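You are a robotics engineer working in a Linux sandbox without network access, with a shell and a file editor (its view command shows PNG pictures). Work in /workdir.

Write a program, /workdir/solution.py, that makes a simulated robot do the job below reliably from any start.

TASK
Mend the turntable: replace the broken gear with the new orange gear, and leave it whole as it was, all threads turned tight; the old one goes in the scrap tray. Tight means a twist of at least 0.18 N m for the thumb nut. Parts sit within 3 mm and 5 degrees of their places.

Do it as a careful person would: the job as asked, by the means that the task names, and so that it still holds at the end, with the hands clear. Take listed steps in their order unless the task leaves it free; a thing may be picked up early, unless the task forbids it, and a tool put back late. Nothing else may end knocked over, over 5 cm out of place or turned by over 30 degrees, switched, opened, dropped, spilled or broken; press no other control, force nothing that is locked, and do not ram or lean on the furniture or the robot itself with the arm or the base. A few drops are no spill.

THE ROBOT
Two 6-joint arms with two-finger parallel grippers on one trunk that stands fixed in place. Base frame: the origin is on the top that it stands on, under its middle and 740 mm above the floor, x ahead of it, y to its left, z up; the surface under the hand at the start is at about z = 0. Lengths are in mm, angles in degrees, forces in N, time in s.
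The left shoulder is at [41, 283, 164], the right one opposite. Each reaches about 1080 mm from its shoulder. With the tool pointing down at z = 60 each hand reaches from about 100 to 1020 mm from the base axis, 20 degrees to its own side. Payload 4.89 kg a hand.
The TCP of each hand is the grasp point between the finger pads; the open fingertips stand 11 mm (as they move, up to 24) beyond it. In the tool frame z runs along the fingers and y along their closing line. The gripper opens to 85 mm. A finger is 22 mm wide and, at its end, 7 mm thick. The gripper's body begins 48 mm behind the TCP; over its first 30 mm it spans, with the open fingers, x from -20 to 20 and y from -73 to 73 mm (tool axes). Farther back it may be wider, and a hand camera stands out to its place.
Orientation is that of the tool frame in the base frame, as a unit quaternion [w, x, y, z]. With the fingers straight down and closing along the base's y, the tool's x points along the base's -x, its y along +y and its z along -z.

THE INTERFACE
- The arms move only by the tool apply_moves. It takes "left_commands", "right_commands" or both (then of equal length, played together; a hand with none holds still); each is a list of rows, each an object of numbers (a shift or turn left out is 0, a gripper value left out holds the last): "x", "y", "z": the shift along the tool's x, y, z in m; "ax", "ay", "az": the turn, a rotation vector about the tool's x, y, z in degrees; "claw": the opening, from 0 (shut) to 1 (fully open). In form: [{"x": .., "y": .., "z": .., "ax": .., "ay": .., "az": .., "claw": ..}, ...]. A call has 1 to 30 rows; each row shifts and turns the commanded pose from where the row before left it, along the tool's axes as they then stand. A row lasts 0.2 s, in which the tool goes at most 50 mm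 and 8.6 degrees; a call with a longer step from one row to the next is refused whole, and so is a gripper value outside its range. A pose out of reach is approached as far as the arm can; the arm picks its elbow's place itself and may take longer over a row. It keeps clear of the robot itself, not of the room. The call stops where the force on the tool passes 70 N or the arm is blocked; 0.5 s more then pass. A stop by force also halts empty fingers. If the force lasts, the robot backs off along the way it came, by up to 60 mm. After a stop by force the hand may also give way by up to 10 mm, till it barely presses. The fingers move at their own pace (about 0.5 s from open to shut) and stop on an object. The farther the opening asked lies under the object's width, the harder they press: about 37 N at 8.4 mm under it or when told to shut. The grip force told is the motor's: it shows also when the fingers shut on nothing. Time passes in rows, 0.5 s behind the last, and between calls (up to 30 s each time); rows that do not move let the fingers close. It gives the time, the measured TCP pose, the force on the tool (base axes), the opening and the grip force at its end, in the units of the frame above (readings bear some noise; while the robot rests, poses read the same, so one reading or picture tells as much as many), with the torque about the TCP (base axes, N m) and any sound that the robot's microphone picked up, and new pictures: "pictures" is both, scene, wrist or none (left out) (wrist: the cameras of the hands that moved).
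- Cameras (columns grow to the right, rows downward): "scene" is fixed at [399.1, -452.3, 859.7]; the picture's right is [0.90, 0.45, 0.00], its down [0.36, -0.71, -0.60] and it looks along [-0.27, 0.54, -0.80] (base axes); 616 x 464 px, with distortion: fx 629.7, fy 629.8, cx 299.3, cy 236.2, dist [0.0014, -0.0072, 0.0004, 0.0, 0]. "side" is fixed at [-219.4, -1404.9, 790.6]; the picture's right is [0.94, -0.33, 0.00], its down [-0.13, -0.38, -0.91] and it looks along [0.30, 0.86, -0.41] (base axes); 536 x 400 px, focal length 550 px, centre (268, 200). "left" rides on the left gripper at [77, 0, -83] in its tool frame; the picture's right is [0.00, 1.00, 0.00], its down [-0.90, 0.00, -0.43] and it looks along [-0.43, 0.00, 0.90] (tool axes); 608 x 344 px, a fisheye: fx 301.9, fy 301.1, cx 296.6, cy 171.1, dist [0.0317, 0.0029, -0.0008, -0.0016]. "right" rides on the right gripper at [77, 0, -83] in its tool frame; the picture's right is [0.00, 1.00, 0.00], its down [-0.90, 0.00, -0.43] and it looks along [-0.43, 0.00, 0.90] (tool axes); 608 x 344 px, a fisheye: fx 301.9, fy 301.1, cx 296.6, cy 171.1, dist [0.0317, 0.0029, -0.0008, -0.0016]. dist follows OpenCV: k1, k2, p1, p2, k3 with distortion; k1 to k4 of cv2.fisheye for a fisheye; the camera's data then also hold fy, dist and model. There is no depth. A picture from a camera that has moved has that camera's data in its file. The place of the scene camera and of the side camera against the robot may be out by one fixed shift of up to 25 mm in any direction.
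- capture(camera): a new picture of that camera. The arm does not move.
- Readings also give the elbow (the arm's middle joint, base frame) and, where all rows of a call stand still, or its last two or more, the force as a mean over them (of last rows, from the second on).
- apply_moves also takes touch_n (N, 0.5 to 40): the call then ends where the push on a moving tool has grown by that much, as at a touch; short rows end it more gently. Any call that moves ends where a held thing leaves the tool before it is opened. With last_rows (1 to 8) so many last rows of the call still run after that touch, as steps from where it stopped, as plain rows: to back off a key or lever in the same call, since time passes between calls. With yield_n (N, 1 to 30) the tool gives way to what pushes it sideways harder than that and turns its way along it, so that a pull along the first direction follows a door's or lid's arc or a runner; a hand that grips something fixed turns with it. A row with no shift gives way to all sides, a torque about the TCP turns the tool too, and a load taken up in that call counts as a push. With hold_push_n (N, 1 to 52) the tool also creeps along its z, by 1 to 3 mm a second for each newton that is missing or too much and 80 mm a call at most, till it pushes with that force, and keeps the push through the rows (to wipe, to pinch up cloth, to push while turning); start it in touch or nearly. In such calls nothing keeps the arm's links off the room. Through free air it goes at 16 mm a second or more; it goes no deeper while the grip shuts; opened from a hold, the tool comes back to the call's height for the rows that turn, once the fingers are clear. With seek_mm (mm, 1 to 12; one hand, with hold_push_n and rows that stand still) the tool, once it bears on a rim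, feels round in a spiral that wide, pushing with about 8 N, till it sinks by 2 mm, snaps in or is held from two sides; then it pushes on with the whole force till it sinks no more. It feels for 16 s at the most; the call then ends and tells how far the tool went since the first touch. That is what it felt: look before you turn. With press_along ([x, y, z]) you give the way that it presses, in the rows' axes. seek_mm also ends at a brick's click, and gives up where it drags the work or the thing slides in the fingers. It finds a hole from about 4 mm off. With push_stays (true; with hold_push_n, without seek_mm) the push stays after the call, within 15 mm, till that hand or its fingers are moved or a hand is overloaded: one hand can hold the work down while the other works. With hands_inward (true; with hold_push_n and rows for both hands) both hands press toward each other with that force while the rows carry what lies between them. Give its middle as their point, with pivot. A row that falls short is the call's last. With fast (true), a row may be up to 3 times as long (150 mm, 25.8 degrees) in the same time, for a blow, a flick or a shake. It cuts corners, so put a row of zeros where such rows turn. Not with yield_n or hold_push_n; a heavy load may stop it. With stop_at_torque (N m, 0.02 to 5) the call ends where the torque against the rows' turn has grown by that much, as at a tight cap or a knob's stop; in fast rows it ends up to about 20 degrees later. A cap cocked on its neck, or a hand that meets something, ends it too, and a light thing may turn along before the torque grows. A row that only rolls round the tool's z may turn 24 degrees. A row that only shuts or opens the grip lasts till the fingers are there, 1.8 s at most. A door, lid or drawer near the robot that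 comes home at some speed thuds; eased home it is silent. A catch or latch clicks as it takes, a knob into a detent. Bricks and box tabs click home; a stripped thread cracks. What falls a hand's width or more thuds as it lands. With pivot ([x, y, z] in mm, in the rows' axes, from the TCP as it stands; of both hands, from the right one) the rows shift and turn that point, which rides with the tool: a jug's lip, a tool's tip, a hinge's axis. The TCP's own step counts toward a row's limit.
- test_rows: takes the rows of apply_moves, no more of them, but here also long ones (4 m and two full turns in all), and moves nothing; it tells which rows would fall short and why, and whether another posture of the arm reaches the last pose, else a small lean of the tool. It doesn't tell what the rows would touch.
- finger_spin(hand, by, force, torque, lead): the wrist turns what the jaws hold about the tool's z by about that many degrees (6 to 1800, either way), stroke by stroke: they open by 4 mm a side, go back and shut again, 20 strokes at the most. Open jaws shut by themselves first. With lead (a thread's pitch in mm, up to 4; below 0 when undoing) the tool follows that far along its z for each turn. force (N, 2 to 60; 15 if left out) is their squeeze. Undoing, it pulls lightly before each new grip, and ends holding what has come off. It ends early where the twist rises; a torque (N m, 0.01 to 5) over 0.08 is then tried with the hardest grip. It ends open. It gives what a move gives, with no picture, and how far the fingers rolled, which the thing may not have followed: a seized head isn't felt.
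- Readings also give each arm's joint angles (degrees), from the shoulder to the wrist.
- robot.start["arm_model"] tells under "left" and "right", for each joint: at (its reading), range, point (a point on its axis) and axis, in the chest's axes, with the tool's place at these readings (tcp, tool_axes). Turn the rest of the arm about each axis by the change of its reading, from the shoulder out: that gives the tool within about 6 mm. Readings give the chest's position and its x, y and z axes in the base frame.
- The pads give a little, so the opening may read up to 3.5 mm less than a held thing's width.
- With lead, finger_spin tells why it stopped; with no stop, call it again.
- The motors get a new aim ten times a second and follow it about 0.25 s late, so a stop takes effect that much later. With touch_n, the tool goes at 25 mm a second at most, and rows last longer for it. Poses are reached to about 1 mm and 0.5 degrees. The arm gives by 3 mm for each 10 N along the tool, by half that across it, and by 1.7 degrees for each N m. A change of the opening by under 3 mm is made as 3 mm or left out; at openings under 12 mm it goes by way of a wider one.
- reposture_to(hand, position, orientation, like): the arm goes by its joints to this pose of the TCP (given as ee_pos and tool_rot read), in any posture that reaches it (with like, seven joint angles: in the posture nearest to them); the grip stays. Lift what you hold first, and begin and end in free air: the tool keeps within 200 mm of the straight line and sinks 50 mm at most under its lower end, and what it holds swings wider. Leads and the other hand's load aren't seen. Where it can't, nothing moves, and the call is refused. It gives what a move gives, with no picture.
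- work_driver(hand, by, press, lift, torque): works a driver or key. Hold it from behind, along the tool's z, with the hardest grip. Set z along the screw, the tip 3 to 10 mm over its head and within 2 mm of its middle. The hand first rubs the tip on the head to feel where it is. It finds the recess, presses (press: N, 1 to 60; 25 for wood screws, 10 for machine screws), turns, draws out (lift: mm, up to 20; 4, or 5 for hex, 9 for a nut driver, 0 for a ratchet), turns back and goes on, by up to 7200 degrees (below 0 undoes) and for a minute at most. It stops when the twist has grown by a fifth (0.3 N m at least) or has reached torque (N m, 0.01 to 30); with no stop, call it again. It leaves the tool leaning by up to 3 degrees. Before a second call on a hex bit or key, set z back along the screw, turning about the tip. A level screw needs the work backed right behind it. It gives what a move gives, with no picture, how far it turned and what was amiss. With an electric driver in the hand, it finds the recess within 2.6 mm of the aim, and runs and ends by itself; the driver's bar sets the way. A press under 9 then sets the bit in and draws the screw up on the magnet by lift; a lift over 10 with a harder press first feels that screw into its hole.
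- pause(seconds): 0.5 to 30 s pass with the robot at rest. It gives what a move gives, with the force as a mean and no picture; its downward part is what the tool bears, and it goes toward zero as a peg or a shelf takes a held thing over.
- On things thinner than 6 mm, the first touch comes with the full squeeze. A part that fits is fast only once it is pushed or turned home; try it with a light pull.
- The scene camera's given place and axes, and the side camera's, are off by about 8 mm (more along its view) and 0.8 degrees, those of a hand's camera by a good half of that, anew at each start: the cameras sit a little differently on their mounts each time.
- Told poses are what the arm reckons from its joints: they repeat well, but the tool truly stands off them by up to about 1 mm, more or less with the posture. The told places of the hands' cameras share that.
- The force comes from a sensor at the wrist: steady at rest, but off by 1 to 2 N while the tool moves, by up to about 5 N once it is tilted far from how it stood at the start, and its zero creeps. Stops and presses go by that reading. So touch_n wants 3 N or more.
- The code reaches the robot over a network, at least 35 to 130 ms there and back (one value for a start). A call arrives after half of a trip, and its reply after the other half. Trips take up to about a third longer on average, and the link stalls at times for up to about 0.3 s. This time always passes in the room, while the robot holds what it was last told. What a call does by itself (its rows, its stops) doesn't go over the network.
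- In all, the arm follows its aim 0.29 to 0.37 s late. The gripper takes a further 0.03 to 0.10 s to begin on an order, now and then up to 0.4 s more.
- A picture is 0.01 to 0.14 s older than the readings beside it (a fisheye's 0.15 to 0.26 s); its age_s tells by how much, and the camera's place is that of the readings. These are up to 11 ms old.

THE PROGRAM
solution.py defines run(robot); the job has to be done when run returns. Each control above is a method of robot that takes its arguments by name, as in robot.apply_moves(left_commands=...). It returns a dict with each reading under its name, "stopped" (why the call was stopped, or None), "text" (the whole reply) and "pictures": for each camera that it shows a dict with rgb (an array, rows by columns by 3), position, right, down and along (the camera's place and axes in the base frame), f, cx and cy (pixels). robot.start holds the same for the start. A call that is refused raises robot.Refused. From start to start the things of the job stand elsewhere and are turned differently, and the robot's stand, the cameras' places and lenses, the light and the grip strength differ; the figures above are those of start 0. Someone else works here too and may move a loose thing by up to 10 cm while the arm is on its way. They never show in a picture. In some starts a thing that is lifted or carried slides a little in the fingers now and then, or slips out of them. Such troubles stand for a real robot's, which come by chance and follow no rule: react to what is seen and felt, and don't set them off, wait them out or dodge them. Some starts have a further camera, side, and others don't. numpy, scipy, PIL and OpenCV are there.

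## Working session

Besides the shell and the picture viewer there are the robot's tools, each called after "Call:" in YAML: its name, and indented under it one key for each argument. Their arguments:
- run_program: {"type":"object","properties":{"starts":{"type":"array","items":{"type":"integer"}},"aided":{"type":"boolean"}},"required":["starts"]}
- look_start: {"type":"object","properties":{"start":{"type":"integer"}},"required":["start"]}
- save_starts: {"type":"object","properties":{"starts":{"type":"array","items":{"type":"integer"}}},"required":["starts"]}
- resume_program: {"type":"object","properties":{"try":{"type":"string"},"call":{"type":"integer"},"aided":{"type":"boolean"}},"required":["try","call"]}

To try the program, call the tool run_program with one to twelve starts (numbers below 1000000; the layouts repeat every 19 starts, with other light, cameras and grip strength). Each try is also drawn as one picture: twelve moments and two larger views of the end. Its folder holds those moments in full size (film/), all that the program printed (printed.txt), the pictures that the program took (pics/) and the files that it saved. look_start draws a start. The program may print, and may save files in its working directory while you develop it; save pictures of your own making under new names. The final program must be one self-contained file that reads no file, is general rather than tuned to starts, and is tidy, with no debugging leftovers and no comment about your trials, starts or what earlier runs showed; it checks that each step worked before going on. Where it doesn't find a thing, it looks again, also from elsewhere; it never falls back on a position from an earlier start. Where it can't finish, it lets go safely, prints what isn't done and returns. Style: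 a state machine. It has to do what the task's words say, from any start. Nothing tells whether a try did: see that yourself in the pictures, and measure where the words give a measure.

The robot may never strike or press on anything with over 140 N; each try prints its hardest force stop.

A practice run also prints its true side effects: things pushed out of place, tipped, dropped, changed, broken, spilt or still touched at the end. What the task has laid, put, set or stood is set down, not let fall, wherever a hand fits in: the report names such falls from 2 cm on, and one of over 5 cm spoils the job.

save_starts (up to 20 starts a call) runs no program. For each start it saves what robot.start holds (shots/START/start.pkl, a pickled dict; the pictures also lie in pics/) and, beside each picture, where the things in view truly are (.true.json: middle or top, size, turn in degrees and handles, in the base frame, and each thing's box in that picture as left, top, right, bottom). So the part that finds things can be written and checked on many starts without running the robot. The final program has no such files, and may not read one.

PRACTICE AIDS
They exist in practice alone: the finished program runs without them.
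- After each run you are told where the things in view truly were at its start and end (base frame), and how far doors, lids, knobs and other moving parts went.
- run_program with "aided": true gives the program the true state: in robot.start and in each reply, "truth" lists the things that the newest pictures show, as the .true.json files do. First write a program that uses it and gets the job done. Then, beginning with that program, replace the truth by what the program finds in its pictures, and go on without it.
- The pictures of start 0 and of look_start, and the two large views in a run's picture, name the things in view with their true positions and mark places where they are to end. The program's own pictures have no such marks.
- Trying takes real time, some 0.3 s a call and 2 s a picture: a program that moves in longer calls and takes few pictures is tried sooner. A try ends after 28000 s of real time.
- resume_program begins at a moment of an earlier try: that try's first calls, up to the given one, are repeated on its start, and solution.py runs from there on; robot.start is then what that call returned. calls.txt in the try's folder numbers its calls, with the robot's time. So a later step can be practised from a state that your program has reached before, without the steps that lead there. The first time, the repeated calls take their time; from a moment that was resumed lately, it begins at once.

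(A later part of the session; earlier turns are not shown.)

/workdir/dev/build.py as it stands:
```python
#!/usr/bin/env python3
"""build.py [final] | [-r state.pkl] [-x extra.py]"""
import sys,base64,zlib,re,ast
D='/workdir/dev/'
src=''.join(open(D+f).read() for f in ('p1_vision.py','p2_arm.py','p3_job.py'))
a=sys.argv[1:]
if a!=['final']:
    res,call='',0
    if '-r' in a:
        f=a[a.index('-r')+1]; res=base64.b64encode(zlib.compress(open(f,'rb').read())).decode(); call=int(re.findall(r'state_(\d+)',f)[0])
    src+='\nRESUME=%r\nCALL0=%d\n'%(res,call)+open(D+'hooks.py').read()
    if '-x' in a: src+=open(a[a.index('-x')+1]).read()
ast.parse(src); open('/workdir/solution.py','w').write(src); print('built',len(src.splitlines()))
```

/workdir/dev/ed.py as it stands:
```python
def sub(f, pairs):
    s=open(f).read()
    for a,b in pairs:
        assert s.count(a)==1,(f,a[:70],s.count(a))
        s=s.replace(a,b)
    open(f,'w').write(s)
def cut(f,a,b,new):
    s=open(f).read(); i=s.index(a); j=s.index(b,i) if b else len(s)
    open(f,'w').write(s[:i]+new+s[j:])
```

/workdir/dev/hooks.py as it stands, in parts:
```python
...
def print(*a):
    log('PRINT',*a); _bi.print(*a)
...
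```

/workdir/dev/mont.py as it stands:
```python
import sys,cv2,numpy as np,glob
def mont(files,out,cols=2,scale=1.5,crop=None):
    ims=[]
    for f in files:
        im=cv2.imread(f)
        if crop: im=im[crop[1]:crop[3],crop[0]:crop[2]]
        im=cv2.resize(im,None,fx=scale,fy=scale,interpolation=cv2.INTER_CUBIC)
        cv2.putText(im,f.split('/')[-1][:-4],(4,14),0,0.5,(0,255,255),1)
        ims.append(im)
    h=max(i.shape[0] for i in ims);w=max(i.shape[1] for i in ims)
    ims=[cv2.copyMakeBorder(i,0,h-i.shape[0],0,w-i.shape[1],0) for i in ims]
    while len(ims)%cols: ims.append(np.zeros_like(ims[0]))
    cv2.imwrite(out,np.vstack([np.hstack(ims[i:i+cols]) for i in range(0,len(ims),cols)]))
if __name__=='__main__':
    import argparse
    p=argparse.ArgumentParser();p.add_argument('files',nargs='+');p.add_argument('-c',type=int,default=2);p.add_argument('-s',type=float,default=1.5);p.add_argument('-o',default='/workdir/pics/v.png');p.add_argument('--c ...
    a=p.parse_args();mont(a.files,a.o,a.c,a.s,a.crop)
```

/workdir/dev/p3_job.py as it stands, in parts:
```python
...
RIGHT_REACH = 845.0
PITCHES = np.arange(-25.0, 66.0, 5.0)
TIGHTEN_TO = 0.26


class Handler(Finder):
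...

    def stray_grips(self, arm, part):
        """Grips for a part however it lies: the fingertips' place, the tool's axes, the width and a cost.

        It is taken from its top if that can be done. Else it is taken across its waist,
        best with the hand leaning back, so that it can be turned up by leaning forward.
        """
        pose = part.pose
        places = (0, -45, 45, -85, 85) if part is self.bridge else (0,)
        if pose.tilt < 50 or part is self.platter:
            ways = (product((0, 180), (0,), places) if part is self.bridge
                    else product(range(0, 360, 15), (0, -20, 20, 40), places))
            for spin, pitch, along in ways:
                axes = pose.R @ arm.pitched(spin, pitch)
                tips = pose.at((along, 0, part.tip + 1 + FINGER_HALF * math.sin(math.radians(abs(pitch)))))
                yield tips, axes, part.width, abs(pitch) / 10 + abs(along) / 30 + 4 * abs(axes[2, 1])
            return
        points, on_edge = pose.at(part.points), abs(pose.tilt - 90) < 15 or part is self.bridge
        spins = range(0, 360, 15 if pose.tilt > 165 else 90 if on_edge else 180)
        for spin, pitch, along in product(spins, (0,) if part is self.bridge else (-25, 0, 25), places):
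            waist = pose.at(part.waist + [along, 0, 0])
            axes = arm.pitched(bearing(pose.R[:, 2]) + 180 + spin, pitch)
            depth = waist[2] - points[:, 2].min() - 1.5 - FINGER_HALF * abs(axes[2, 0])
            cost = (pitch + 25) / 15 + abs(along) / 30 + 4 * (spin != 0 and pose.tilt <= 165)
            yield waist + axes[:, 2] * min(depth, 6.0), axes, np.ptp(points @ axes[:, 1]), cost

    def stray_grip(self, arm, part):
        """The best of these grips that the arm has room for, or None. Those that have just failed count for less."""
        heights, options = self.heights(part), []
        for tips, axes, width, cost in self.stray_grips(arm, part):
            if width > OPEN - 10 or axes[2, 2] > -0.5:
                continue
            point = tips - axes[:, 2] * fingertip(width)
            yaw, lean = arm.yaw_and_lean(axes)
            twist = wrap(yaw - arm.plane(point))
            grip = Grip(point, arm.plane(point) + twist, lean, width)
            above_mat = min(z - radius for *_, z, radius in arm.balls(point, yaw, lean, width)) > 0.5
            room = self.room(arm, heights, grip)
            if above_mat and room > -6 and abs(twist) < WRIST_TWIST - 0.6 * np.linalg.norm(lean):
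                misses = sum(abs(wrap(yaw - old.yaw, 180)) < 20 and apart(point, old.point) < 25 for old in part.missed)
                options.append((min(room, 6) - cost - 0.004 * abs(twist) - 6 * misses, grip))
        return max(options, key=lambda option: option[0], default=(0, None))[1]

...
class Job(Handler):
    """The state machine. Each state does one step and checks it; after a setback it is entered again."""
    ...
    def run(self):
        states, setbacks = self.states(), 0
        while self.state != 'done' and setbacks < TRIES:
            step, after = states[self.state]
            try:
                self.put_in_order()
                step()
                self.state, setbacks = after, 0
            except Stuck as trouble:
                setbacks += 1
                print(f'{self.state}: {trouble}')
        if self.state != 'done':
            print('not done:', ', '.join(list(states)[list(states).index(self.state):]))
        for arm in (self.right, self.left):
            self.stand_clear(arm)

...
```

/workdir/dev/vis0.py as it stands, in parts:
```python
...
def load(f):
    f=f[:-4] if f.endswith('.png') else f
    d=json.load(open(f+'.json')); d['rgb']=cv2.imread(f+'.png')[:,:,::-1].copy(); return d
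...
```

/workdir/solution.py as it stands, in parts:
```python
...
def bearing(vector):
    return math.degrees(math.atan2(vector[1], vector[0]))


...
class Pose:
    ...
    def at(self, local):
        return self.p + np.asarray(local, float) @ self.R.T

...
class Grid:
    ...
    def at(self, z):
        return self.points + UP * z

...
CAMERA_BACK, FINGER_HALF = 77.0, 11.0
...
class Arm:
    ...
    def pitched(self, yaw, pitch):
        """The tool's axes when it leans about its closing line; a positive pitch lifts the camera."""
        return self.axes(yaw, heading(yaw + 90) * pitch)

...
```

```bash
cd /workdir/dev; cat > e7.py <<'E'
from ed import *
cut('p3_job.py','    def stray_grips(self, arm, part):','    def stray_grip(self, arm, part):','''    def grips_from_top(self, arm, part):
        """Grips on a part whose top shows: the fingertips' place, the tool's axes, the width and a cost."""
        pose = part.pose
        ways = (product((0, 180), (0,), ALONG_BRIDGE) if part is self.bridge
                else product(range(0, 360, 15), (0, -20, 20, 40), (0,)))
        for spin, pitch, along in ways:
            axes = pose.R @ arm.pitched(spin, pitch)
            tips = pose.at((along, 0, part.tip + 1 + FINGER_HALF * math.sin(math.radians(abs(pitch)))))
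            yield tips, axes, part.width, abs(pitch) / 10 + abs(along) / 30 + 4 * abs(axes[2, 1])

    def grips_across(self, arm, part):
        """The same for a part that has tipped over. A hand that leans back can turn it up by leaning forward."""
        pose, points = part.pose, part.pose.at(part.points)
        spins = range(0, 360, 15 if pose.tilt > 165 else 90 if abs(pose.tilt - 90) < 15 else 180)
        ways = product((90, 270), (0,), ALONG_BRIDGE) if part is self.bridge else product(spins, (-25, 0, 25), (0,))
        for spin, pitch, along in ways:
            waist = pose.at(part.waist + [along, 0, 0])
            axes = arm.pitched(bearing(pose.R[:, 2]) + 180 + spin, pitch)
            depth = waist[2] - points[:, 2].min() - 1.5 - FINGER_HALF * abs(axes[2, 0])
            cost = (pitch + 25) / 15 + abs(along) / 30 + 4 * (spin != 0 and pose.tilt <= 165)
            yield waist + axes[:, 2] * min(depth, 6.0), axes, np.ptp(points @ axes[:, 1]), cost

''')
sub('p3_job.py',[
('''        """The best of these grips that the arm has room for, or None. Those that have just failed count for less."""
        heights, options = self.heights(part), []
        for tips, axes, width, cost in self.stray_grips(arm, part):
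''','''        """The best grip with room on a part however it lies, or None. Those that have just failed count for less."""
        heights, options = self.heights(part), []
        grips = self.grips_from_top if part.pose.tilt < 50 or part is self.platter else self.grips_across
        for tips, axes, width, cost in grips(arm, part):
'''),
("PITCHES = np.arange(-25.0, 66.0, 5.0)\n","PITCHES = np.arange(-25.0, 66.0, 5.0)\nALONG_BRIDGE = 0, -45, 45, -85, 85\n"),
("""            except Stuck as trouble:
                setbacks += 1""","""            except (Stuck, ValueError) as trouble:  # a fit with nothing to work on raises ValueError
                setbacks += 1"""),
])
E
python3 e7.py && python3 build.py final && python3 lint.py; cp /workdir/solution.py /workdir/dev/final_a.py
```

```text
built 1847
undefined set()
self attrs set()
unused []
long [] lines 1847
```

Call:
run_program:
  starts: [69,70,71,72,73,74,75,76,77,78,79,80]

```text
start 69: the program ran to its end; ended at 850 s after 413 calls; force stops 0; side effects: none; picture: runs/021_start69/film.png
truly, at the start (base frame, mm): teal gear middle [320.0, 40.0, 85.0], turned -90.0 degrees; orange gear middle [215.0, 57.0, 13.0], turned 151.0 degrees; blue bridge middle [320.0, 0.0, 82.0], turned -90.0 degrees; dotted platter middle [320.0, 40.0, 120.0], turned -90.0 degrees; thumb nut middle [320.0, -90.0, 94.0], turned -90.0 degrees; broken gear middle [320.0, -7.0, 63.0], turned -90.0 degrees; scrap tray top [429.0, -271.0, 4.0], turned -66.0 degrees; leaflet middle [671.0, 24.0, 133.0], turned -74.0 degrees; scrap tray middle [429.0, -271.0, 11.0], turned -66.0 degrees; turntable housing middle [320.0, 0.0, 49.0], turned -90.0 degrees
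truly, at the end (base frame, mm): teal gear middle [320.0, 39.0, 85.0], turned -89.0 degrees; orange gear middle [320.0, -8.0, 63.0], turned -142.0 degrees; blue bridge middle [320.0, -1.0, 81.0], turned -89.0 degrees; dotted platter middle [320.0, 39.0, 120.0], turned -88.0 degrees; thumb nut middle [321.0, -91.0, 94.0], turned 0.0 degrees; broken gear middle [430.0, -270.0, 17.0], turned -90.0 degrees; scrap tray top [429.0, -271.0, 4.0], turned -66.0 degrees; turntable housing middle [320.0, -1.0, 49.0], turned -90.0 degrees; leaflet middle [671.0, 24.0, 133.0], turned -74.0 degrees; scrap tray middle [429.0, -271.0, 11.0], turned -66.0 degrees

start 70: the program ran to its end; ended at 825 s after 405 calls; force stops 0; side effects: none; picture: runs/021_start70/film.png
truly, at the start (base frame, mm): teal gear middle [320.0, 140.0, 85.0], turned -90.0 degrees; orange gear middle [355.0, 316.0, 13.0], turned 129.0 degrees; blue bridge middle [320.0, 100.0, 82.0], turned -90.0 degrees; dotted platter middle [320.0, 140.0, 120.0], turned -90.0 degrees; thumb nut middle [320.0, 190.0, 94.0], turned -90.0 degrees; thumb nut middle [320.0, 10.0, 94.0], turned -90.0 degrees; broken gear middle [320.0, 93.0, 63.0], turned -90.0 degrees; scrap tray top [314.0, -192.0, 4.0], turned -56.0 degrees; leaflet middle [597.0, 10.0, 133.0], turned -92.0 degrees; scrap tray middle [314.0, -192.0, 11.0], turned -56.0 degrees; stepper motor middle [700.0, -480.0, 31.0], turned -75.0 degrees; turntable housing middle [320.0, 100.0, 49.0], turned -90.0 degrees
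truly, at the end (base frame, mm): teal gear middle [319.0, 139.0, 85.0], turned -89.0 degrees; orange gear middle [319.0, 92.0, 63.0], turned 116.0 degrees; blue bridge middle [320.0, 99.0, 81.0], turned -90.0 degrees; dotted platter middle [319.0, 139.0, 120.0], turned -88.0 degrees; thumb nut middle [319.0, 189.0, 94.0], turned 38.0 degrees; thumb nut middle [320.0, 9.0, 94.0], turned 22.0 degrees; broken gear middle [313.0, -193.0, 17.0], turned -90.0 degrees; scrap tray top [314.0, -192.0, 4.0], turned -56.0 degrees; turntable housing middle [319.0, 99.0, 49.0], turned -90.0 degrees; leaflet middle [597.0, 10.0, 133.0], turned -92.0 degrees; scrap tray middle [314.0, -192.0, 11.0], turned -56.0 degrees

start 71: the program ran to its end; ended at 895 s after 425 calls; force stops 0; side effects: none; picture: runs/021_start71/film.png
truly, at the start (base frame, mm): teal gear middle [220.0, 140.0, 85.0], turned -90.0 degrees; orange gear middle [253.0, 318.0, 13.0], turned -49.0 degrees; blue bridge middle [220.0, 100.0, 82.0], turned -90.0 degrees; dotted platter middle [220.0, 140.0, 120.0], turned -90.0 degrees; thumb nut middle [220.0, 10.0, 94.0], turned -90.0 degrees; broken gear middle [220.0, 93.0, 63.0], turned -90.0 degrees; scrap tray top [269.0, -127.0, 4.0], turned -87.0 degrees; leaflet middle [479.0, 50.0, 133.0], turned -81.0 degrees; filament spool middle [570.0, 660.0, 32.0], turned -90.0 degrees; scrap tray middle [269.0, -127.0, 11.0], turned -87.0 degrees; turntable housing middle [220.0, 100.0, 49.0], turned -90.0 degrees
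truly, at the end (base frame, mm): teal gear middle [219.0, 140.0, 85.0], turned -90.0 degrees; orange gear middle [219.0, 93.0, 63.0], turned -39.0 degrees; blue bridge middle [219.0, 99.0, 81.0], turned -91.0 degrees; dotted platter middle [219.0, 140.0, 120.0], turned -89.0 degrees; thumb nut middle [219.0, 10.0, 94.0], turned -60.0 degrees; broken gear middle [268.0, -127.0, 17.0], turned -90.0 degrees; scrap tray top [269.0, -127.0, 4.0], turned -87.0 degrees; turntable housing middle [219.0, 100.0, 49.0], turned -90.0 degrees; leaflet middle [479.0, 50.0, 133.0], turned -81.0 degrees; scrap tray middle [269.0, -127.0, 11.0], turned -87.0 degrees
take off the far nut: the far nut slipped from the fingers

start 72: the program ran to its end; ended at 1205 s after 558 calls; force stops 0; side effects: none; picture: runs/021_start72/film.png
truly, at the start (base frame, mm): teal gear middle [320.0, 40.0, 85.0], turned -90.0 degrees; orange gear middle [396.0, 156.0, 13.0], turned -7.0 degrees; blue bridge middle [320.0, 0.0, 82.0], turned -90.0 degrees; dotted platter middle [320.0, 40.0, 120.0], turned -90.0 degrees; thumb nut middle [320.0, 90.0, 94.0], turned -90.0 degrees; thumb nut middle [320.0, -90.0, 94.0], turned -90.0 degrees; broken gear middle [320.0, -7.0, 63.0], turned -90.0 degrees; scrap tray top [431.0, -292.0, 4.0], turned -69.0 degrees; scrap tray middle [431.0, -292.0, 11.0], turned -69.0 degrees; leaflet middle [628.0, -49.0, 133.0], turned -96.0 degrees; turntable housing middle [320.0, 0.0, 49.0], turned -90.0 degrees
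truly, at the end (base frame, mm): teal gear middle [320.0, 39.0, 85.0], turned -91.0 degrees; orange gear middle [320.0, -8.0, 63.0], turned -13.0 degrees; blue bridge middle [320.0, -2.0, 81.0], turned -90.0 degrees; dotted platter middle [319.0, 39.0, 120.0], turned -92.0 degrees; thumb nut middle [319.0, -91.0, 94.0], turned -9.0 degrees; broken gear middle [431.0, -293.0, 17.0], turned -90.0 degrees; scrap tray top [431.0, -292.0, 4.0], turned -69.0 degrees; turntable housing middle [319.0, -1.0, 49.0], turned -90.0 degrees; leaflet middle [628.0, -49.0, 133.0], turned -96.0 degrees
fit the near nut: the near nut did not come tight

start 73: the program ran to its end; ended at 990 s after 482 calls; force stops 0; side effects: none; picture: runs/021_start73/film.png
truly, at the start (base frame, mm): teal gear middle [220.0, 40.0, 85.0], turned -90.0 degrees; orange gear middle [270.0, 208.0, 13.0], turned -93.0 degrees; blue bridge middle [220.0, 0.0, 82.0], turned -90.0 degrees; dotted platter middle [220.0, 40.0, 120.0], turned -90.0 degrees; thumb nut middle [220.0, -90.0, 94.0], turned -90.0 degrees; broken gear middle [220.0, -7.0, 63.0], turned -90.0 degrees; scrap tray top [305.0, -290.0, 4.0], turned -110.0 degrees; leaflet middle [484.0, 79.0, 133.0], turned -81.0 degrees; stepper motor middle [600.0, -580.0, 31.0], turned -75.0 degrees; scrap tray middle [305.0, -290.0, 11.0], turned -110.0 degrees
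truly, at the end (base frame, mm): teal gear middle [219.0, 37.0, 85.0], turned -91.0 degrees; orange gear middle [218.0, -10.0, 63.0], turned -90.0 degrees; blue bridge middle [218.0, -3.0, 81.0], turned -91.0 degrees; dotted platter middle [219.0, 37.0, 120.0], turned -89.0 degrees; thumb nut middle [217.0, -93.0, 94.0], turned 114.0 degrees; broken gear middle [307.0, -293.0, 17.0], turned -90.0 degrees; scrap tray top [305.0, -290.0, 4.0], turned -110.0 degrees; turntable housing middle [218.0, -3.0, 49.0], turned -91.0 degrees; leaflet middle [484.0, 79.0, 133.0], turned -81.0 degrees; scrap tray middle [305.0, -290.0, 11.0], turned -110.0 degrees
fit the near nut: the near nut does not catch the thread
fit the near nut: the near nut does not come off

start 74: the program ran to its end; ended at 217 s after 118 calls; force stops 0; side effects: none; picture: runs/021_start74/film.png
truly, at the start (base frame, mm): teal gear middle [270.0, 90.0, 85.0], turned -90.0 degrees; orange gear middle [391.0, 335.0, 13.0], turned 26.0 degrees; blue bridge middle [270.0, 50.0, 82.0], turned -90.0 degrees; dotted platter middle [270.0, 90.0, 120.0], turned -90.0 degrees; thumb nut middle [270.0, 140.0, 94.0], turned -90.0 degrees; thumb nut middle [270.0, -40.0, 94.0], turned -90.0 degrees; broken gear middle [270.0, 43.0, 63.0], turned -90.0 degrees; scrap tray top [333.0, -195.0, 4.0], turned -93.0 degrees; leaflet middle [617.0, -19.0, 133.0], turned -110.0 degrees; scrap tray middle [333.0, -195.0, 11.0], turned -93.0 degrees; filament spool middle [620.0, 610.0, 32.0], turned -90.0 degrees; turntable housing middle [270.0, 50.0, 49.0], turned -90.0 degrees
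truly, at the end (base frame, mm): teal gear middle [270.0, 90.0, 85.0], turned -90.0 degrees; orange gear middle [391.0, 335.0, 13.0], turned 26.0 degrees; blue bridge middle [270.0, 50.0, 82.0], turned -90.0 degrees; dotted platter middle [270.0, 90.0, 120.0], turned -90.0 degrees; thumb nut middle [270.0, 140.0, 94.0], turned -90.0 degrees; thumb nut middle [270.0, -40.0, 94.0], turned -90.0 degrees; broken gear middle [270.0, 43.0, 63.0], turned -90.0 degrees; scrap tray top [333.0, -195.0, 4.0], turned -93.0 degrees; turntable housing middle [270.0, 50.0, 49.0], turned -90.0 degrees; scrap tray middle [333.0, -195.0, 11.0], turned -93.0 degrees; leaflet middle [617.0, -19.0, 133.0], turned -110.0 degrees
find the turntable: the camera could not be calibrated on the platter
find the turntable: the camera could not be calibrated on the platter
find the turntable: the camera could not be calibrated on the platter
find the turntable: the camera could not be calibrated on the platter
find the turntable: the camera could not be calibrated on the platter
find the turntable: the camera could not be calibrated on the platter
find the turntable: the camera could not be calibrated on the platter
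find the turntable: the camera could not be calibrated on the platter
not done: find the turntable, map the table, take off the platter, take off the near nut, take off the far nut, take off the bridge, scrap the broken gear, fit the new gear, fit the bridge, fit the far nut, fit the near nut, fit the platter

start 75: the program ran to its end; ended at 847 s after 403 calls; force stops 0; side effects: none; picture: runs/021_start75/film.png
truly, at the start (base frame, mm): teal gear middle [320.0, 140.0, 85.0], turned -90.0 degrees; orange gear middle [212.0, 276.0, 13.0], turned 173.0 degrees; blue bridge middle [320.0, 100.0, 82.0], turned -90.0 degrees; dotted platter middle [320.0, 140.0, 120.0], turned -90.0 degrees; thumb nut middle [320.0, 190.0, 94.0], turned -90.0 degrees; thumb nut middle [320.0, 10.0, 94.0], turned -90.0 degrees; broken gear middle [320.0, 93.0, 63.0], turned -90.0 degrees; scrap tray top [451.0, -196.0, 4.0], turned -54.0 degrees; leaflet middle [558.0, 121.0, 133.0], turned -78.0 degrees; scrap tray middle [451.0, -196.0, 11.0], turned -54.0 degrees; turntable housing middle [320.0, 100.0, 49.0], turned -90.0 degrees; filament spool middle [670.0, 660.0, 32.0], turned -90.0 degrees
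truly, at the end (base frame, mm): teal gear middle [319.0, 140.0, 85.0], turned -91.0 degrees; orange gear middle [319.0, 93.0, 63.0], turned 170.0 degrees; blue bridge middle [319.0, 100.0, 81.0], turned -90.0 degrees; dotted platter middle [319.0, 140.0, 120.0], turned -91.0 degrees; thumb nut middle [320.0, 190.0, 94.0], turned 24.0 degrees; thumb nut middle [319.0, 10.0, 94.0], turned 13.0 degrees; broken gear middle [452.0, -196.0, 17.0], turned -84.0 degrees; scrap tray top [451.0, -196.0, 4.0], turned -54.0 degrees; turntable housing middle [319.0, 100.0, 49.0], turned -90.0 degrees; leaflet middle [558.0, 121.0, 133.0], turned -78.0 degrees

start 76: the program ran to its end; ended at 903 s after 437 calls; force stops 0; side effects: none; picture: runs/021_start76/film.png
truly, at the start (base frame, mm): teal gear middle [220.0, 40.0, 85.0], turned -90.0 degrees; orange gear middle [257.0, 164.0, 13.0], turned -169.0 degrees; blue bridge middle [220.0, 0.0, 82.0], turned -90.0 degrees; dotted platter middle [220.0, 40.0, 120.0], turned -90.0 degrees; thumb nut middle [220.0, 90.0, 94.0], turned -90.0 degrees; thumb nut middle [220.0, -90.0, 94.0], turned -90.0 degrees; broken gear middle [220.0, -7.0, 63.0], turned -90.0 degrees; scrap tray top [150.0, -212.0, 4.0], turned -98.0 degrees; leaflet middle [525.0, -102.0, 133.0], turned -77.0 degrees; stepper motor middle [600.0, -580.0, 31.0], turned -75.0 degrees; turntable housing middle [220.0, 0.0, 49.0], turned -90.0 degrees
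truly, at the end (base frame, mm): teal gear middle [220.0, 39.0, 85.0], turned -95.0 degrees; orange gear middle [219.0, -8.0, 63.0], turned 171.0 degrees; blue bridge middle [219.0, -1.0, 81.0], turned -90.0 degrees; dotted platter middle [220.0, 39.0, 120.0], turned -90.0 degrees; thumb nut middle [219.0, 89.0, 94.0], turned -6.0 degrees; thumb nut middle [219.0, -91.0, 94.0], turned 6.0 degrees; broken gear middle [151.0, -209.0, 17.0], turned -90.0 degrees; scrap tray top [151.0, -211.0, 4.0], turned -98.0 degrees; turntable housing middle [219.0, -1.0, 49.0], turned -90.0 degrees; scrap tray middle [151.0, -211.0, 11.0], turned -98.0 degrees; leaflet middle [525.0, -102.0, 133.0], turned -77.0 degrees
fit the platter: the fingers missed the platter

start 77: the program ran to its end; ended at 867 s after 412 calls; force stops 0; side effects: none; picture: runs/021_start77/film.png
truly, at the start (base frame, mm): teal gear middle [270.0, 90.0, 85.0], turned -90.0 degrees; orange gear middle [167.0, 192.0, 13.0], turned 16.0 degrees; blue bridge middle [270.0, 50.0, 82.0], turned -90.0 degrees; dotted platter middle [270.0, 90.0, 120.0], turned -90.0 degrees; thumb nut middle [270.0, 140.0, 94.0], turned -90.0 degrees; thumb nut middle [270.0, -40.0, 94.0], turned -90.0 degrees; broken gear middle [270.0, 43.0, 63.0], turned -90.0 degrees; scrap tray top [281.0, -199.0, 4.0], turned -108.0 degrees; leaflet middle [565.0, 104.0, 133.0], turned -80.0 degrees; turntable housing middle [270.0, 50.0, 49.0], turned -90.0 degrees; filament spool middle [620.0, 610.0, 32.0], turned -90.0 degrees; scrap tray middle [281.0, -199.0, 11.0], turned -108.0 degrees; stepper motor middle [650.0, -530.0, 31.0], turned -75.0 degrees
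truly, at the end (base frame, mm): teal gear middle [269.0, 91.0, 85.0], turned -92.0 degrees; orange gear middle [268.0, 44.0, 63.0], turned 16.0 degrees; blue bridge middle [269.0, 51.0, 81.0], turned -91.0 degrees; dotted platter middle [270.0, 91.0, 120.0], turned -91.0 degrees; thumb nut middle [270.0, 141.0, 94.0], turned -22.0 degrees; thumb nut middle [267.0, -39.0, 94.0], turned -119.0 degrees; broken gear middle [282.0, -199.0, 17.0], turned -90.0 degrees; scrap tray top [281.0, -199.0, 4.0], turned -109.0 degrees; turntable housing middle [269.0, 51.0, 49.0], turned -91.0 degrees; leaflet middle [565.0, 104.0, 133.0], turned -80.0 degrees; scrap tray middle [281.0, -199.0, 11.0], turned -109.0 degrees

start 78: the program ran to its end; ended at 27 s after 26 calls; force stops 0; side effects: none; picture: runs/021_start78/film.png
truly, at the start (base frame, mm): teal gear middle [220.0, 240.0, 85.0], turned -90.0 degrees; orange gear middle [410.0, 268.0, 13.0], turned 159.0 degrees; blue bridge middle [220.0, 200.0, 82.0], turned -90.0 degrees; dotted platter middle [220.0, 240.0, 120.0], turned -90.0 degrees; thumb nut middle [220.0, 290.0, 94.0], turned -90.0 degrees; thumb nut middle [220.0, 110.0, 94.0], turned -90.0 degrees; broken gear middle [220.0, 193.0, 63.0], turned -90.0 degrees; scrap tray top [306.0, -93.0, 4.0], turned -92.0 degrees; filament spool middle [570.0, 760.0, 32.0], turned -90.0 degrees; leaflet middle [563.0, 110.0, 133.0], turned -91.0 degrees; scrap tray middle [306.0, -93.0, 11.0], turned -92.0 degrees; turntable housing middle [220.0, 200.0, 49.0], turned -90.0 degrees
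truly, at the end (base frame, mm): teal gear middle [220.0, 240.0, 85.0], turned -90.0 degrees; orange gear middle [410.0, 268.0, 13.0], turned 159.0 degrees; blue bridge middle [220.0, 200.0, 82.0], turned -90.0 degrees; dotted platter middle [220.0, 240.0, 120.0], turned -90.0 degrees; thumb nut middle [220.0, 290.0, 94.0], turned -90.0 degrees; thumb nut middle [220.0, 110.0, 94.0], turned -90.0 degrees; broken gear middle [220.0, 193.0, 63.0], turned -90.0 degrees; scrap tray top [306.0, -93.0, 4.0], turned -92.0 degrees; leaflet middle [563.0, 110.0, 133.0], turned -91.0 degrees; scrap tray middle [306.0, -93.0, 11.0], turned -92.0 degrees; turntable housing middle [220.0, 200.0, 49.0], turned -90.0 degrees
find the turntable: the left hand did not get to [273. 456. 480.]
find the turntable: the left hand did not get to [273. 457. 480.]
find the turntable: the left hand did not get to [273. 458. 480.]
find the turntable: the left hand did not get to [273. 458. 480.]
find the turntable: the left hand did not get to [272. 459. 480.]
find the turntable: the left hand did not get to [272. 459. 480.]
find the turntable: the left hand did not get to [272. 460. 480.]
find the turntable: the left hand did not get to [272. 460. 480.]
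not done: find the turntable, map the table, take off the platter, take off the near nut, take off the far nut, take off the bridge, scrap the broken gear, fit the new gear, fit the bridge, fit the far nut, fit the near nut, fit the platter

start 79: the program ran to its end; ended at 902 s after 421 calls; force stops 0; side effects: none; picture: runs/021_start79/film.png
truly, at the start (base frame, mm): teal gear middle [220.0, 190.0, 85.0], turned -90.0 degrees; orange gear middle [258.0, 347.0, 13.0], turned -142.0 degrees; blue bridge middle [220.0, 150.0, 82.0], turned -90.0 degrees; dotted platter middle [220.0, 190.0, 120.0], turned -90.0 degrees; thumb nut middle [220.0, 60.0, 94.0], turned -90.0 degrees; broken gear middle [220.0, 143.0, 63.0], turned -90.0 degrees; scrap tray top [277.0, -88.0, 4.0], turned -110.0 degrees; leaflet middle [483.0, 257.0, 133.0], turned -91.0 degrees; scrap tray middle [277.0, -88.0, 11.0], turned -110.0 degrees; turntable housing middle [220.0, 150.0, 49.0], turned -90.0 degrees; filament spool middle [570.0, 710.0, 32.0], turned -90.0 degrees
truly, at the end (base frame, mm): teal gear middle [219.0, 189.0, 85.0], turned -90.0 degrees; orange gear middle [219.0, 142.0, 63.0], turned -141.0 degrees; blue bridge middle [219.0, 149.0, 81.0], turned -90.0 degrees; dotted platter middle [219.0, 189.0, 120.0], turned -90.0 degrees; thumb nut middle [219.0, 59.0, 94.0], turned -9.0 degrees; broken gear middle [277.0, -87.0, 17.0], turned -90.0 degrees; scrap tray top [277.0, -88.0, 4.0], turned -110.0 degrees; turntable housing middle [219.0, 149.0, 49.0], turned -90.0 degrees; leaflet middle [483.0, 257.0, 133.0], turned -91.0 degrees; scrap tray middle [277.0, -88.0, 11.0], turned -110.0 degrees
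fit the platter: the platter slipped from the fingers

start 80: the program ran to its end; ended at 867 s after 398 calls; force stops 0; side effects: none; picture: runs/021_start80/film.png
truly, at the start (base frame, mm): teal gear middle [270.0, 190.0, 85.0], turned -90.0 degrees; orange gear middle [130.0, 304.0, 13.0], turned -179.0 degrees; blue bridge middle [270.0, 150.0, 82.0], turned -90.0 degrees; dotted platter middle [270.0, 190.0, 120.0], turned -90.0 degrees; thumb nut middle [270.0, 240.0, 94.0], turned -90.0 degrees; thumb nut middle [270.0, 60.0, 94.0], turned -90.0 degrees; broken gear middle [270.0, 143.0, 63.0], turned -90.0 degrees; scrap tray top [354.0, -194.0, 4.0], turned -74.0 degrees; filament spool middle [620.0, 710.0, 32.0], turned -90.0 degrees; leaflet middle [522.0, 207.0, 133.0], turned -91.0 degrees; scrap tray middle [354.0, -194.0, 11.0], turned -74.0 degrees
truly, at the end (base frame, mm): teal gear middle [270.0, 190.0, 85.0], turned -88.0 degrees; orange gear middle [270.0, 142.0, 63.0], turned -167.0 degrees; blue bridge middle [269.0, 149.0, 81.0], turned -90.0 degrees; dotted platter middle [270.0, 190.0, 120.0], turned -88.0 degrees; thumb nut middle [269.0, 239.0, 94.0], turned -106.0 degrees; thumb nut middle [270.0, 59.0, 94.0], turned -27.0 degrees; broken gear middle [355.0, -196.0, 17.0], turned -90.0 degrees; scrap tray top [354.0, -194.0, 4.0], turned -74.0 degrees; turntable housing middle [269.0, 149.0, 49.0], turned -90.0 degrees; leaflet middle [522.0, 207.0, 133.0], turned -91.0 degrees
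```

```bash
cd /workdir; cat runs/021_start78/calls.txt | head -8; ls runs/021_start74/pics | head -20; cat dev/rv.py
```

```text
1 1.1 s apply_moves
2 3.1 s apply_moves
3 4.0 s apply_moves
4 5.0 s apply_moves
5 6.0 s apply_moves
6 7.0 s apply_moves
7 8.0 s apply_moves
8 9.0 s apply_moves
000_left.json
000_left.png
000_right.json
000_right.png
000_scene.json
000_scene.png
000_side.json
000_side.png
008_right.json
008_right.png
010_right.json
010_right.png
013_right.json
013_right.png
015_right.json
015_right.png
018_right.json
018_right.png
020_right.json
020_right.png
import json,glob,sys,time,pickle,os,re
exec(open('/workdir/dev/p1_vision.py').read()+open('/workdir/dev/p2_arm.py').read()+open('/workdir/dev/p3_job.py').read())
from mont import mont
def records(run):
    out=[]
    with open(f'/workdir/runs/{run}/views.pkl','rb') as f:
        while True:
            try: out.append(pickle.load(f))
            except EOFError: return out
def runviews(run,only=None):
    recs=records(run); vs={}
    files=[(f,json.load(open(f))) for f in sorted(glob.glob(f'/workdir/runs/{run}/pics/*.json')) if ('right' in f or 'left' in f) and 'true' not in f]
    k=0
    for r in recs:
        n,side,told,p,R,w,mount,held,truth=r[:9]
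        while k<len(files) and not np.allclose(files[k][1]['position'],told,atol=0.06): k+=1
        if k==len(files): break
        f,d=files[k]; k+=1
        if only and n not in only: continue
        d=dict(d); d['rgb']=cv2.imread(f[:-5]+'.png')[:,:,::-1].copy()
        if mount is not None and np.linalg.norm(mount[:3])<40: mount=None
        v=View(d,Pose(p,R),w,mount); v.n,v.truth,v.held,v.file=n,truth,held,f[:-5]+'.png'
        vs[n]=v
    return vs
def overlay(v,items=(),scale=2):
    im=cv2.resize(v.rgb[:,:,::-1].clip(0,255).astype(np.uint8),None,fx=scale,fy=scale,interpolation=cv2.INTER_CUBIC)
    for outline,pose in items:
        P=pose.at(outline[:,:3])
        for q,s in zip(v.project(P),v.shows(P)): cv2.circle(im,tuple(int(x) for x in (q+.5)*scale),1,(0,0,255) if s else (255,0,255),-1)
    return im
def tr(v,name): return [t for t in v.truth if t['name']==name and 'centre' in t]
```

Call:
save_starts:
  starts: [74,78]

```text
shots/74: start.pkl, pics/000_scene.true.json, pics/000_right.true.json, pics/000_left.true.json, pics/000_side.true.json
shots/78: start.pkl, pics/000_scene.true.json, pics/000_right.true.json, pics/000_left.true.json, pics/000_side.true.json
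```

View /workdir/runs/021_start78/film.png

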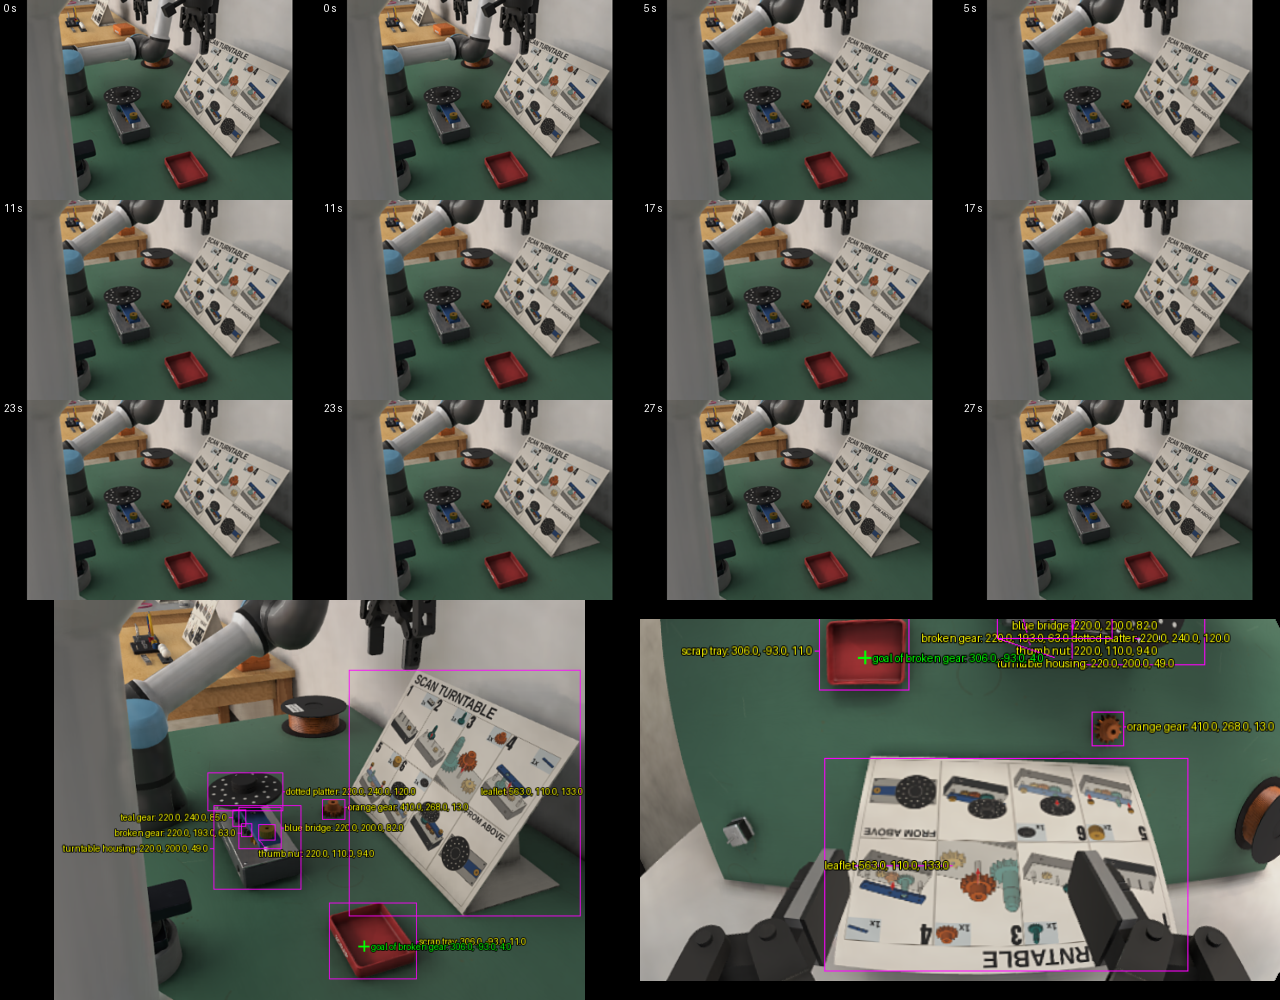

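```bash
cd /workdir; cat > dev/s14.py <<'E'
import pickle,glob,sys,numpy as np
rows=[]
for f in sorted(glob.glob('/workdir/shots/*/start.pkl'),key=lambda f:int(f.split('/')[-2])):
    s=pickle.load(open(f,'rb')); n=int(f.split('/')[-2])
    rows.append((n,s))
for side in('left','right'):
    Q=np.array([s[side+'_joint angles'] for n,s in rows]); P=np.array([s[side+'_ee_pos'] for n,s in rows]); med=np.median(Q,0)
    odd=np.abs(Q-med).max(1)>45
    print(side,len(rows),'usual q',Q[~odd].min(0),Q[~odd].max(0),'p',P[~odd].min(0),P[~odd].max(0))
    for (n,s),o in zip(rows,odd):
        if o: print('  ',n,n%19,s[side+'_joint angles'],s[side+'_ee_pos'],s[side+'_tool_rot'],s[side+'_elbow'])
E
python3 dev/s14.py; ls shots | wc -l; python3 -c "
import pickle;s=pickle.load(open('/workdir/shots/78/start.pkl','rb'));print(s['text'][:900]); print(s['arm_model']['left'])"
```

```text
left 21 usual q [-31.9 -15.8   0.   80.3  86.8  89.9 -31.9] [ 17.3  14.8   0.  112.6 102.4  90.1  17.2] p [457.9 127.8 258.1] [662.8 547.4 365.7]
   2 2 [-7.3, -49.3, 0.0, 126.7, 77.5, 90.1, -7.4] [236.5, 308.1, 284.4] [0.001, 0.001, 1.0, 0.001] [-258.9, 372.0, 441.0]
   78 2 [167.6, -92.3, 0.0, 78.5, -13.8, 90.0, 167.6] [440.1, 640.2, 285.6] [0.0, 0.0, 1.0, 0.0] [473.0, 518.0, 147.0]
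right 21 usual q [-9.9 -7.   0.  71.6 86.2 89.9 -9.9] [ 42.9  18.    0.  105.2 102.7  90.   42.9] p [ 382.9 -378.9  258.5] [603.7  62.8 363. ]
21
time: 0.0
left_ee_pos: [440.1, 640.2, 285.6]
left_tool_rot: [0.0, 0.0, 1.0, 0.0]
left_ft_force: [0.0, 0.0, 0.0]
left_moment: [0.0, 0.0, 0.0]
left_grip_width: 85.0
left_grasp_force: 0.0
left_joint angles: [167.6, -92.3, 0.0, 78.5, -13.8, 90.0, 167.6]
left_elbow: [473.0, 518.0, 147.0]
right_ee_pos: [387.1, 30.6, 329.2]
right_tool_rot: [0.0, 0.0, 1.0, 0.0]
right_ft_force: [0.0, 0.0, 0.0]
right_moment: [0.0, 0.0, 0.0]
right_grip_width: 85.0
right_grasp_force: 0.2
right_joint angles: [40.1, 6.6, 0.0, 85.6, 92.2, 90.0, 40.1]
right_elbow: [93.1, -382.6, 585.8]
chest position: [-0.0, -0.1, 163.9]
chest axes: [[1.0, -0.0002, 0.0], [0.0002, 1.0, 0.0], [0.0, 0.0, 1.0]]
{'at': [167.64, -92.29, 0.0, 78.48, -13.82, 89.99, 167.63], 'range': [[-170.0, 170.0], [-95.0, 112.0], [0.0, 0.0], [2.0, 164.0], [-66.0, 273.0], [-170.0, 170.0], [-175.0, 175.0]], 'point': [[60.0, 420.0, 0.0], [30.5, 554.8, 0.0], [30.5, 554.8, 0.0], [473.3, 517.7, -16.9], [564.7, 537.7, 363.8], [537.5, 661.8, 363.8], [439.9, 640.4, 263.7]], 'axis': [[0.0, 0.0, -1.0], [0.214, -0.9768, 0.0], [0.0, 0.0, 0.0], [0.214, -0.9768, 0.0], [-0.214, 0.9768, 0.0], [-0.9768, -0.214, -0.0002], [-0.0002, -0.0002, 1.0]], 'slides': [False, False, False, False, False, False, False], 'tcp': [439.9, 640.4, 121.7], 'tool_axes': [[-1.0, 0.0002, -0.0002], [0.0002, 1.0, 0.0002], [0.0002, 0.0002, -1.0]]}
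```

View /workdir/shots/78/pics/000_side.png

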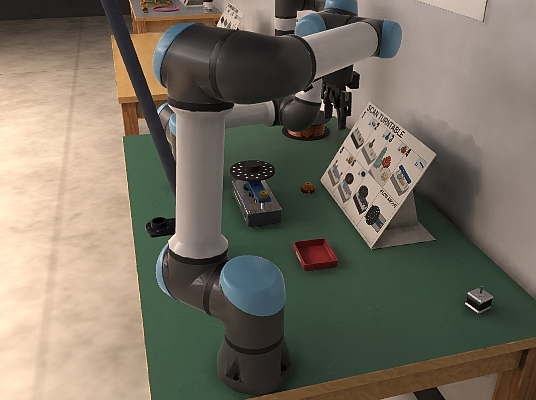

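Call:
save_starts:
  starts: [1009,1028,1047,1066,1085,1104,1123,1142,1161,1180,1000,1001,1002,1003,1004,1005,1006,1007,1008,1010]

```text
shots/1009: start.pkl, pics/000_scene.true.json, pics/000_right.true.json, pics/000_left.true.json, pics/000_side.true.json
shots/1028: start.pkl, pics/000_scene.true.json, pics/000_right.true.json, pics/000_left.true.json, pics/000_side.true.json
shots/1047: start.pkl, pics/000_scene.true.json, pics/000_right.true.json, pics/000_left.true.json, pics/000_side.true.json
shots/1066: start.pkl, pics/000_scene.true.json, pics/000_right.true.json, pics/000_left.true.json, pics/000_side.true.json
shots/1085: start.pkl, pics/000_scene.true.json, pics/000_right.true.json, pics/000_left.true.json, pics/000_side.true.json
shots/1104: start.pkl, pics/000_scene.true.json, pics/000_right.true.json, pics/000_left.true.json, pics/000_side.true.json
shots/1123: start.pkl, pics/000_scene.true.json, pics/000_right.true.json, pics/000_left.true.json, pics/000_side.true.json
shots/1142: start.pkl, pics/000_scene.true.json, pics/000_right.true.json, pics/000_left.true.json, pics/000_side.true.json
shots/1161: start.pkl, pics/000_scene.true.json, pics/000_right.true.json, pics/000_left.true.json, pics/000_side.true.json
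shots/1180: start.pkl, pics/000_scene.true.json, pics/000_right.true.json, pics/000_left.true.json, pics/000_side.true.json
shots/1000: start.pkl, pics/000_scene.true.json, pics/000_right.true.json, pics/000_left.true.json, pics/000_side.true.json
shots/1001: start.pkl, pics/000_scene.true.json, pics/000_right.true.json, pics/000_left.true.json, pics/000_side.true.json
shots/1002: start.pkl, pics/000_scene.true.json, pics/000_right.true.json, pics/000_left.true.json, pics/000_side.true.json
shots/1003: start.pkl, pics/000_scene.true.json, pics/000_right.true.json, pics/000_left.true.json, pics/000_side.true.json
shots/1004: start.pkl, pics/000_scene.true.json, pics/000_right.true.json, pics/000_left.true.json, pics/000_side.true.json
shots/1005: start.pkl, pics/000_scene.true.json, pics/000_right.true.json, pics/000_left.true.json, pics/000_side.true.json
shots/1006: start.pkl, pics/000_scene.true.json, pics/000_right.true.json, pics/000_left.true.json, pics/000_side.true.json
shots/1007: start.pkl, pics/000_scene.true.json, pics/000_right.true.json, pics/000_left.true.json, pics/000_side.true.json
shots/1008: start.pkl, pics/000_scene.true.json, pics/000_right.true.json, pics/000_left.true.json, pics/000_side.true.json
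shots/1010: start.pkl, pics/000_scene.true.json, pics/000_right.true.json, pics/000_left.true.json, pics/000_side.true.json
```

Call:
save_starts:
  starts: [1011,1012,1013,1014,1015,1016,1017,1018,1019,1020,1021,1022,1023,1024,1025,1026,1027,1029,1030,1031]

```text
shots/1011: start.pkl, pics/000_scene.true.json, pics/000_right.true.json, pics/000_left.true.json, pics/000_side.true.json
shots/1012: start.pkl, pics/000_scene.true.json, pics/000_right.true.json, pics/000_left.true.json, pics/000_side.true.json
shots/1013: start.pkl, pics/000_scene.true.json, pics/000_right.true.json, pics/000_left.true.json, pics/000_side.true.json
shots/1014: start.pkl, pics/000_scene.true.json, pics/000_right.true.json, pics/000_left.true.json, pics/000_side.true.json
shots/1015: start.pkl, pics/000_scene.true.json, pics/000_right.true.json, pics/000_left.true.json, pics/000_side.true.json
shots/1016: start.pkl, pics/000_scene.true.json, pics/000_right.true.json, pics/000_left.true.json, pics/000_side.true.json
shots/1017: start.pkl, pics/000_scene.true.json, pics/000_right.true.json, pics/000_left.true.json, pics/000_side.true.json
shots/1018: start.pkl, pics/000_scene.true.json, pics/000_right.true.json, pics/000_left.true.json, pics/000_side.true.json
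shots/1019: start.pkl, pics/000_scene.true.json, pics/000_right.true.json, pics/000_left.true.json, pics/000_side.true.json
shots/1020: start.pkl, pics/000_scene.true.json, pics/000_right.true.json, pics/000_left.true.json, pics/000_side.true.json
shots/1021: start.pkl, pics/000_scene.true.json, pics/000_right.true.json, pics/000_left.true.json, pics/000_side.true.json
shots/1022: start.pkl, pics/000_scene.true.json, pics/000_right.true.json, pics/000_left.true.json, pics/000_side.true.json
shots/1023: start.pkl, pics/000_scene.true.json, pics/000_right.true.json, pics/000_left.true.json, pics/000_side.true.json
shots/1024: start.pkl, pics/000_scene.true.json, pics/000_right.true.json, pics/000_left.true.json, pics/000_side.true.json
shots/1025: start.pkl, pics/000_scene.true.json, pics/000_right.true.json, pics/000_left.true.json, pics/000_side.true.json
shots/1026: start.pkl, pics/000_scene.true.json, pics/000_right.true.json, pics/000_left.true.json, pics/000_side.true.json
shots/1027: start.pkl, pics/000_scene.true.json, pics/000_right.true.json, pics/000_left.true.json, pics/000_side.true.json
shots/1029: start.pkl, pics/000_scene.true.json, pics/000_right.true.json, pics/000_left.true.json, pics/000_side.true.json
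shots/1030: start.pkl, pics/000_scene.true.json, pics/000_right.true.json, pics/000_left.true.json, pics/000_side.true.json
shots/1031: start.pkl, pics/000_scene.true.json, pics/000_right.true.json, pics/000_left.true.json, pics/000_side.true.json
```

Call:
save_starts:
  starts: [1032,1033,1034,1035,1036,1037,1038,1039,1040,1041,1042,1043,1044,1045,1046,1048,1049,1050,1051,1052]

```text
shots/1032: start.pkl, pics/000_scene.true.json, pics/000_right.true.json, pics/000_left.true.json, pics/000_side.true.json
shots/1033: start.pkl, pics/000_scene.true.json, pics/000_right.true.json, pics/000_left.true.json, pics/000_side.true.json
shots/1034: start.pkl, pics/000_scene.true.json, pics/000_right.true.json, pics/000_left.true.json, pics/000_side.true.json
shots/1035: start.pkl, pics/000_scene.true.json, pics/000_right.true.json, pics/000_left.true.json, pics/000_side.true.json
shots/1036: start.pkl, pics/000_scene.true.json, pics/000_right.true.json, pics/000_left.true.json, pics/000_side.true.json
shots/1037: start.pkl, pics/000_scene.true.json, pics/000_right.true.json, pics/000_left.true.json, pics/000_side.true.json
shots/1038: start.pkl, pics/000_scene.true.json, pics/000_right.true.json, pics/000_left.true.json, pics/000_side.true.json
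shots/1039: start.pkl, pics/000_scene.true.json, pics/000_right.true.json, pics/000_left.true.json, pics/000_side.true.json
shots/1040: start.pkl, pics/000_scene.true.json, pics/000_right.true.json, pics/000_left.true.json, pics/000_side.true.json
shots/1041: start.pkl, pics/000_scene.true.json, pics/000_right.true.json, pics/000_left.true.json, pics/000_side.true.json
shots/1042: start.pkl, pics/000_scene.true.json, pics/000_right.true.json, pics/000_left.true.json, pics/000_side.true.json
shots/1043: start.pkl, pics/000_scene.true.json, pics/000_right.true.json, pics/000_left.true.json, pics/000_side.true.json
shots/1044: start.pkl, pics/000_scene.true.json, pics/000_right.true.json, pics/000_left.true.json, pics/000_side.true.json
shots/1045: start.pkl, pics/000_scene.true.json, pics/000_right.true.json, pics/000_left.true.json, pics/000_side.true.json
shots/1046: start.pkl, pics/000_scene.true.json, pics/000_right.true.json, pics/000_left.true.json, pics/000_side.true.json
shots/1048: start.pkl, pics/000_scene.true.json, pics/000_right.true.json, pics/000_left.true.json, pics/000_side.true.json
shots/1049: start.pkl, pics/000_scene.true.json, pics/000_right.true.json, pics/000_left.true.json, pics/000_side.true.json
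shots/1050: start.pkl, pics/000_scene.true.json, pics/000_right.true.json, pics/000_left.true.json, pics/000_side.true.json
shots/1051: start.pkl, pics/000_scene.true.json, pics/000_right.true.json, pics/000_left.true.json, pics/000_side.true.json
shots/1052: start.pkl, pics/000_scene.true.json, pics/000_right.true.json, pics/000_left.true.json, pics/000_side.true.json
```

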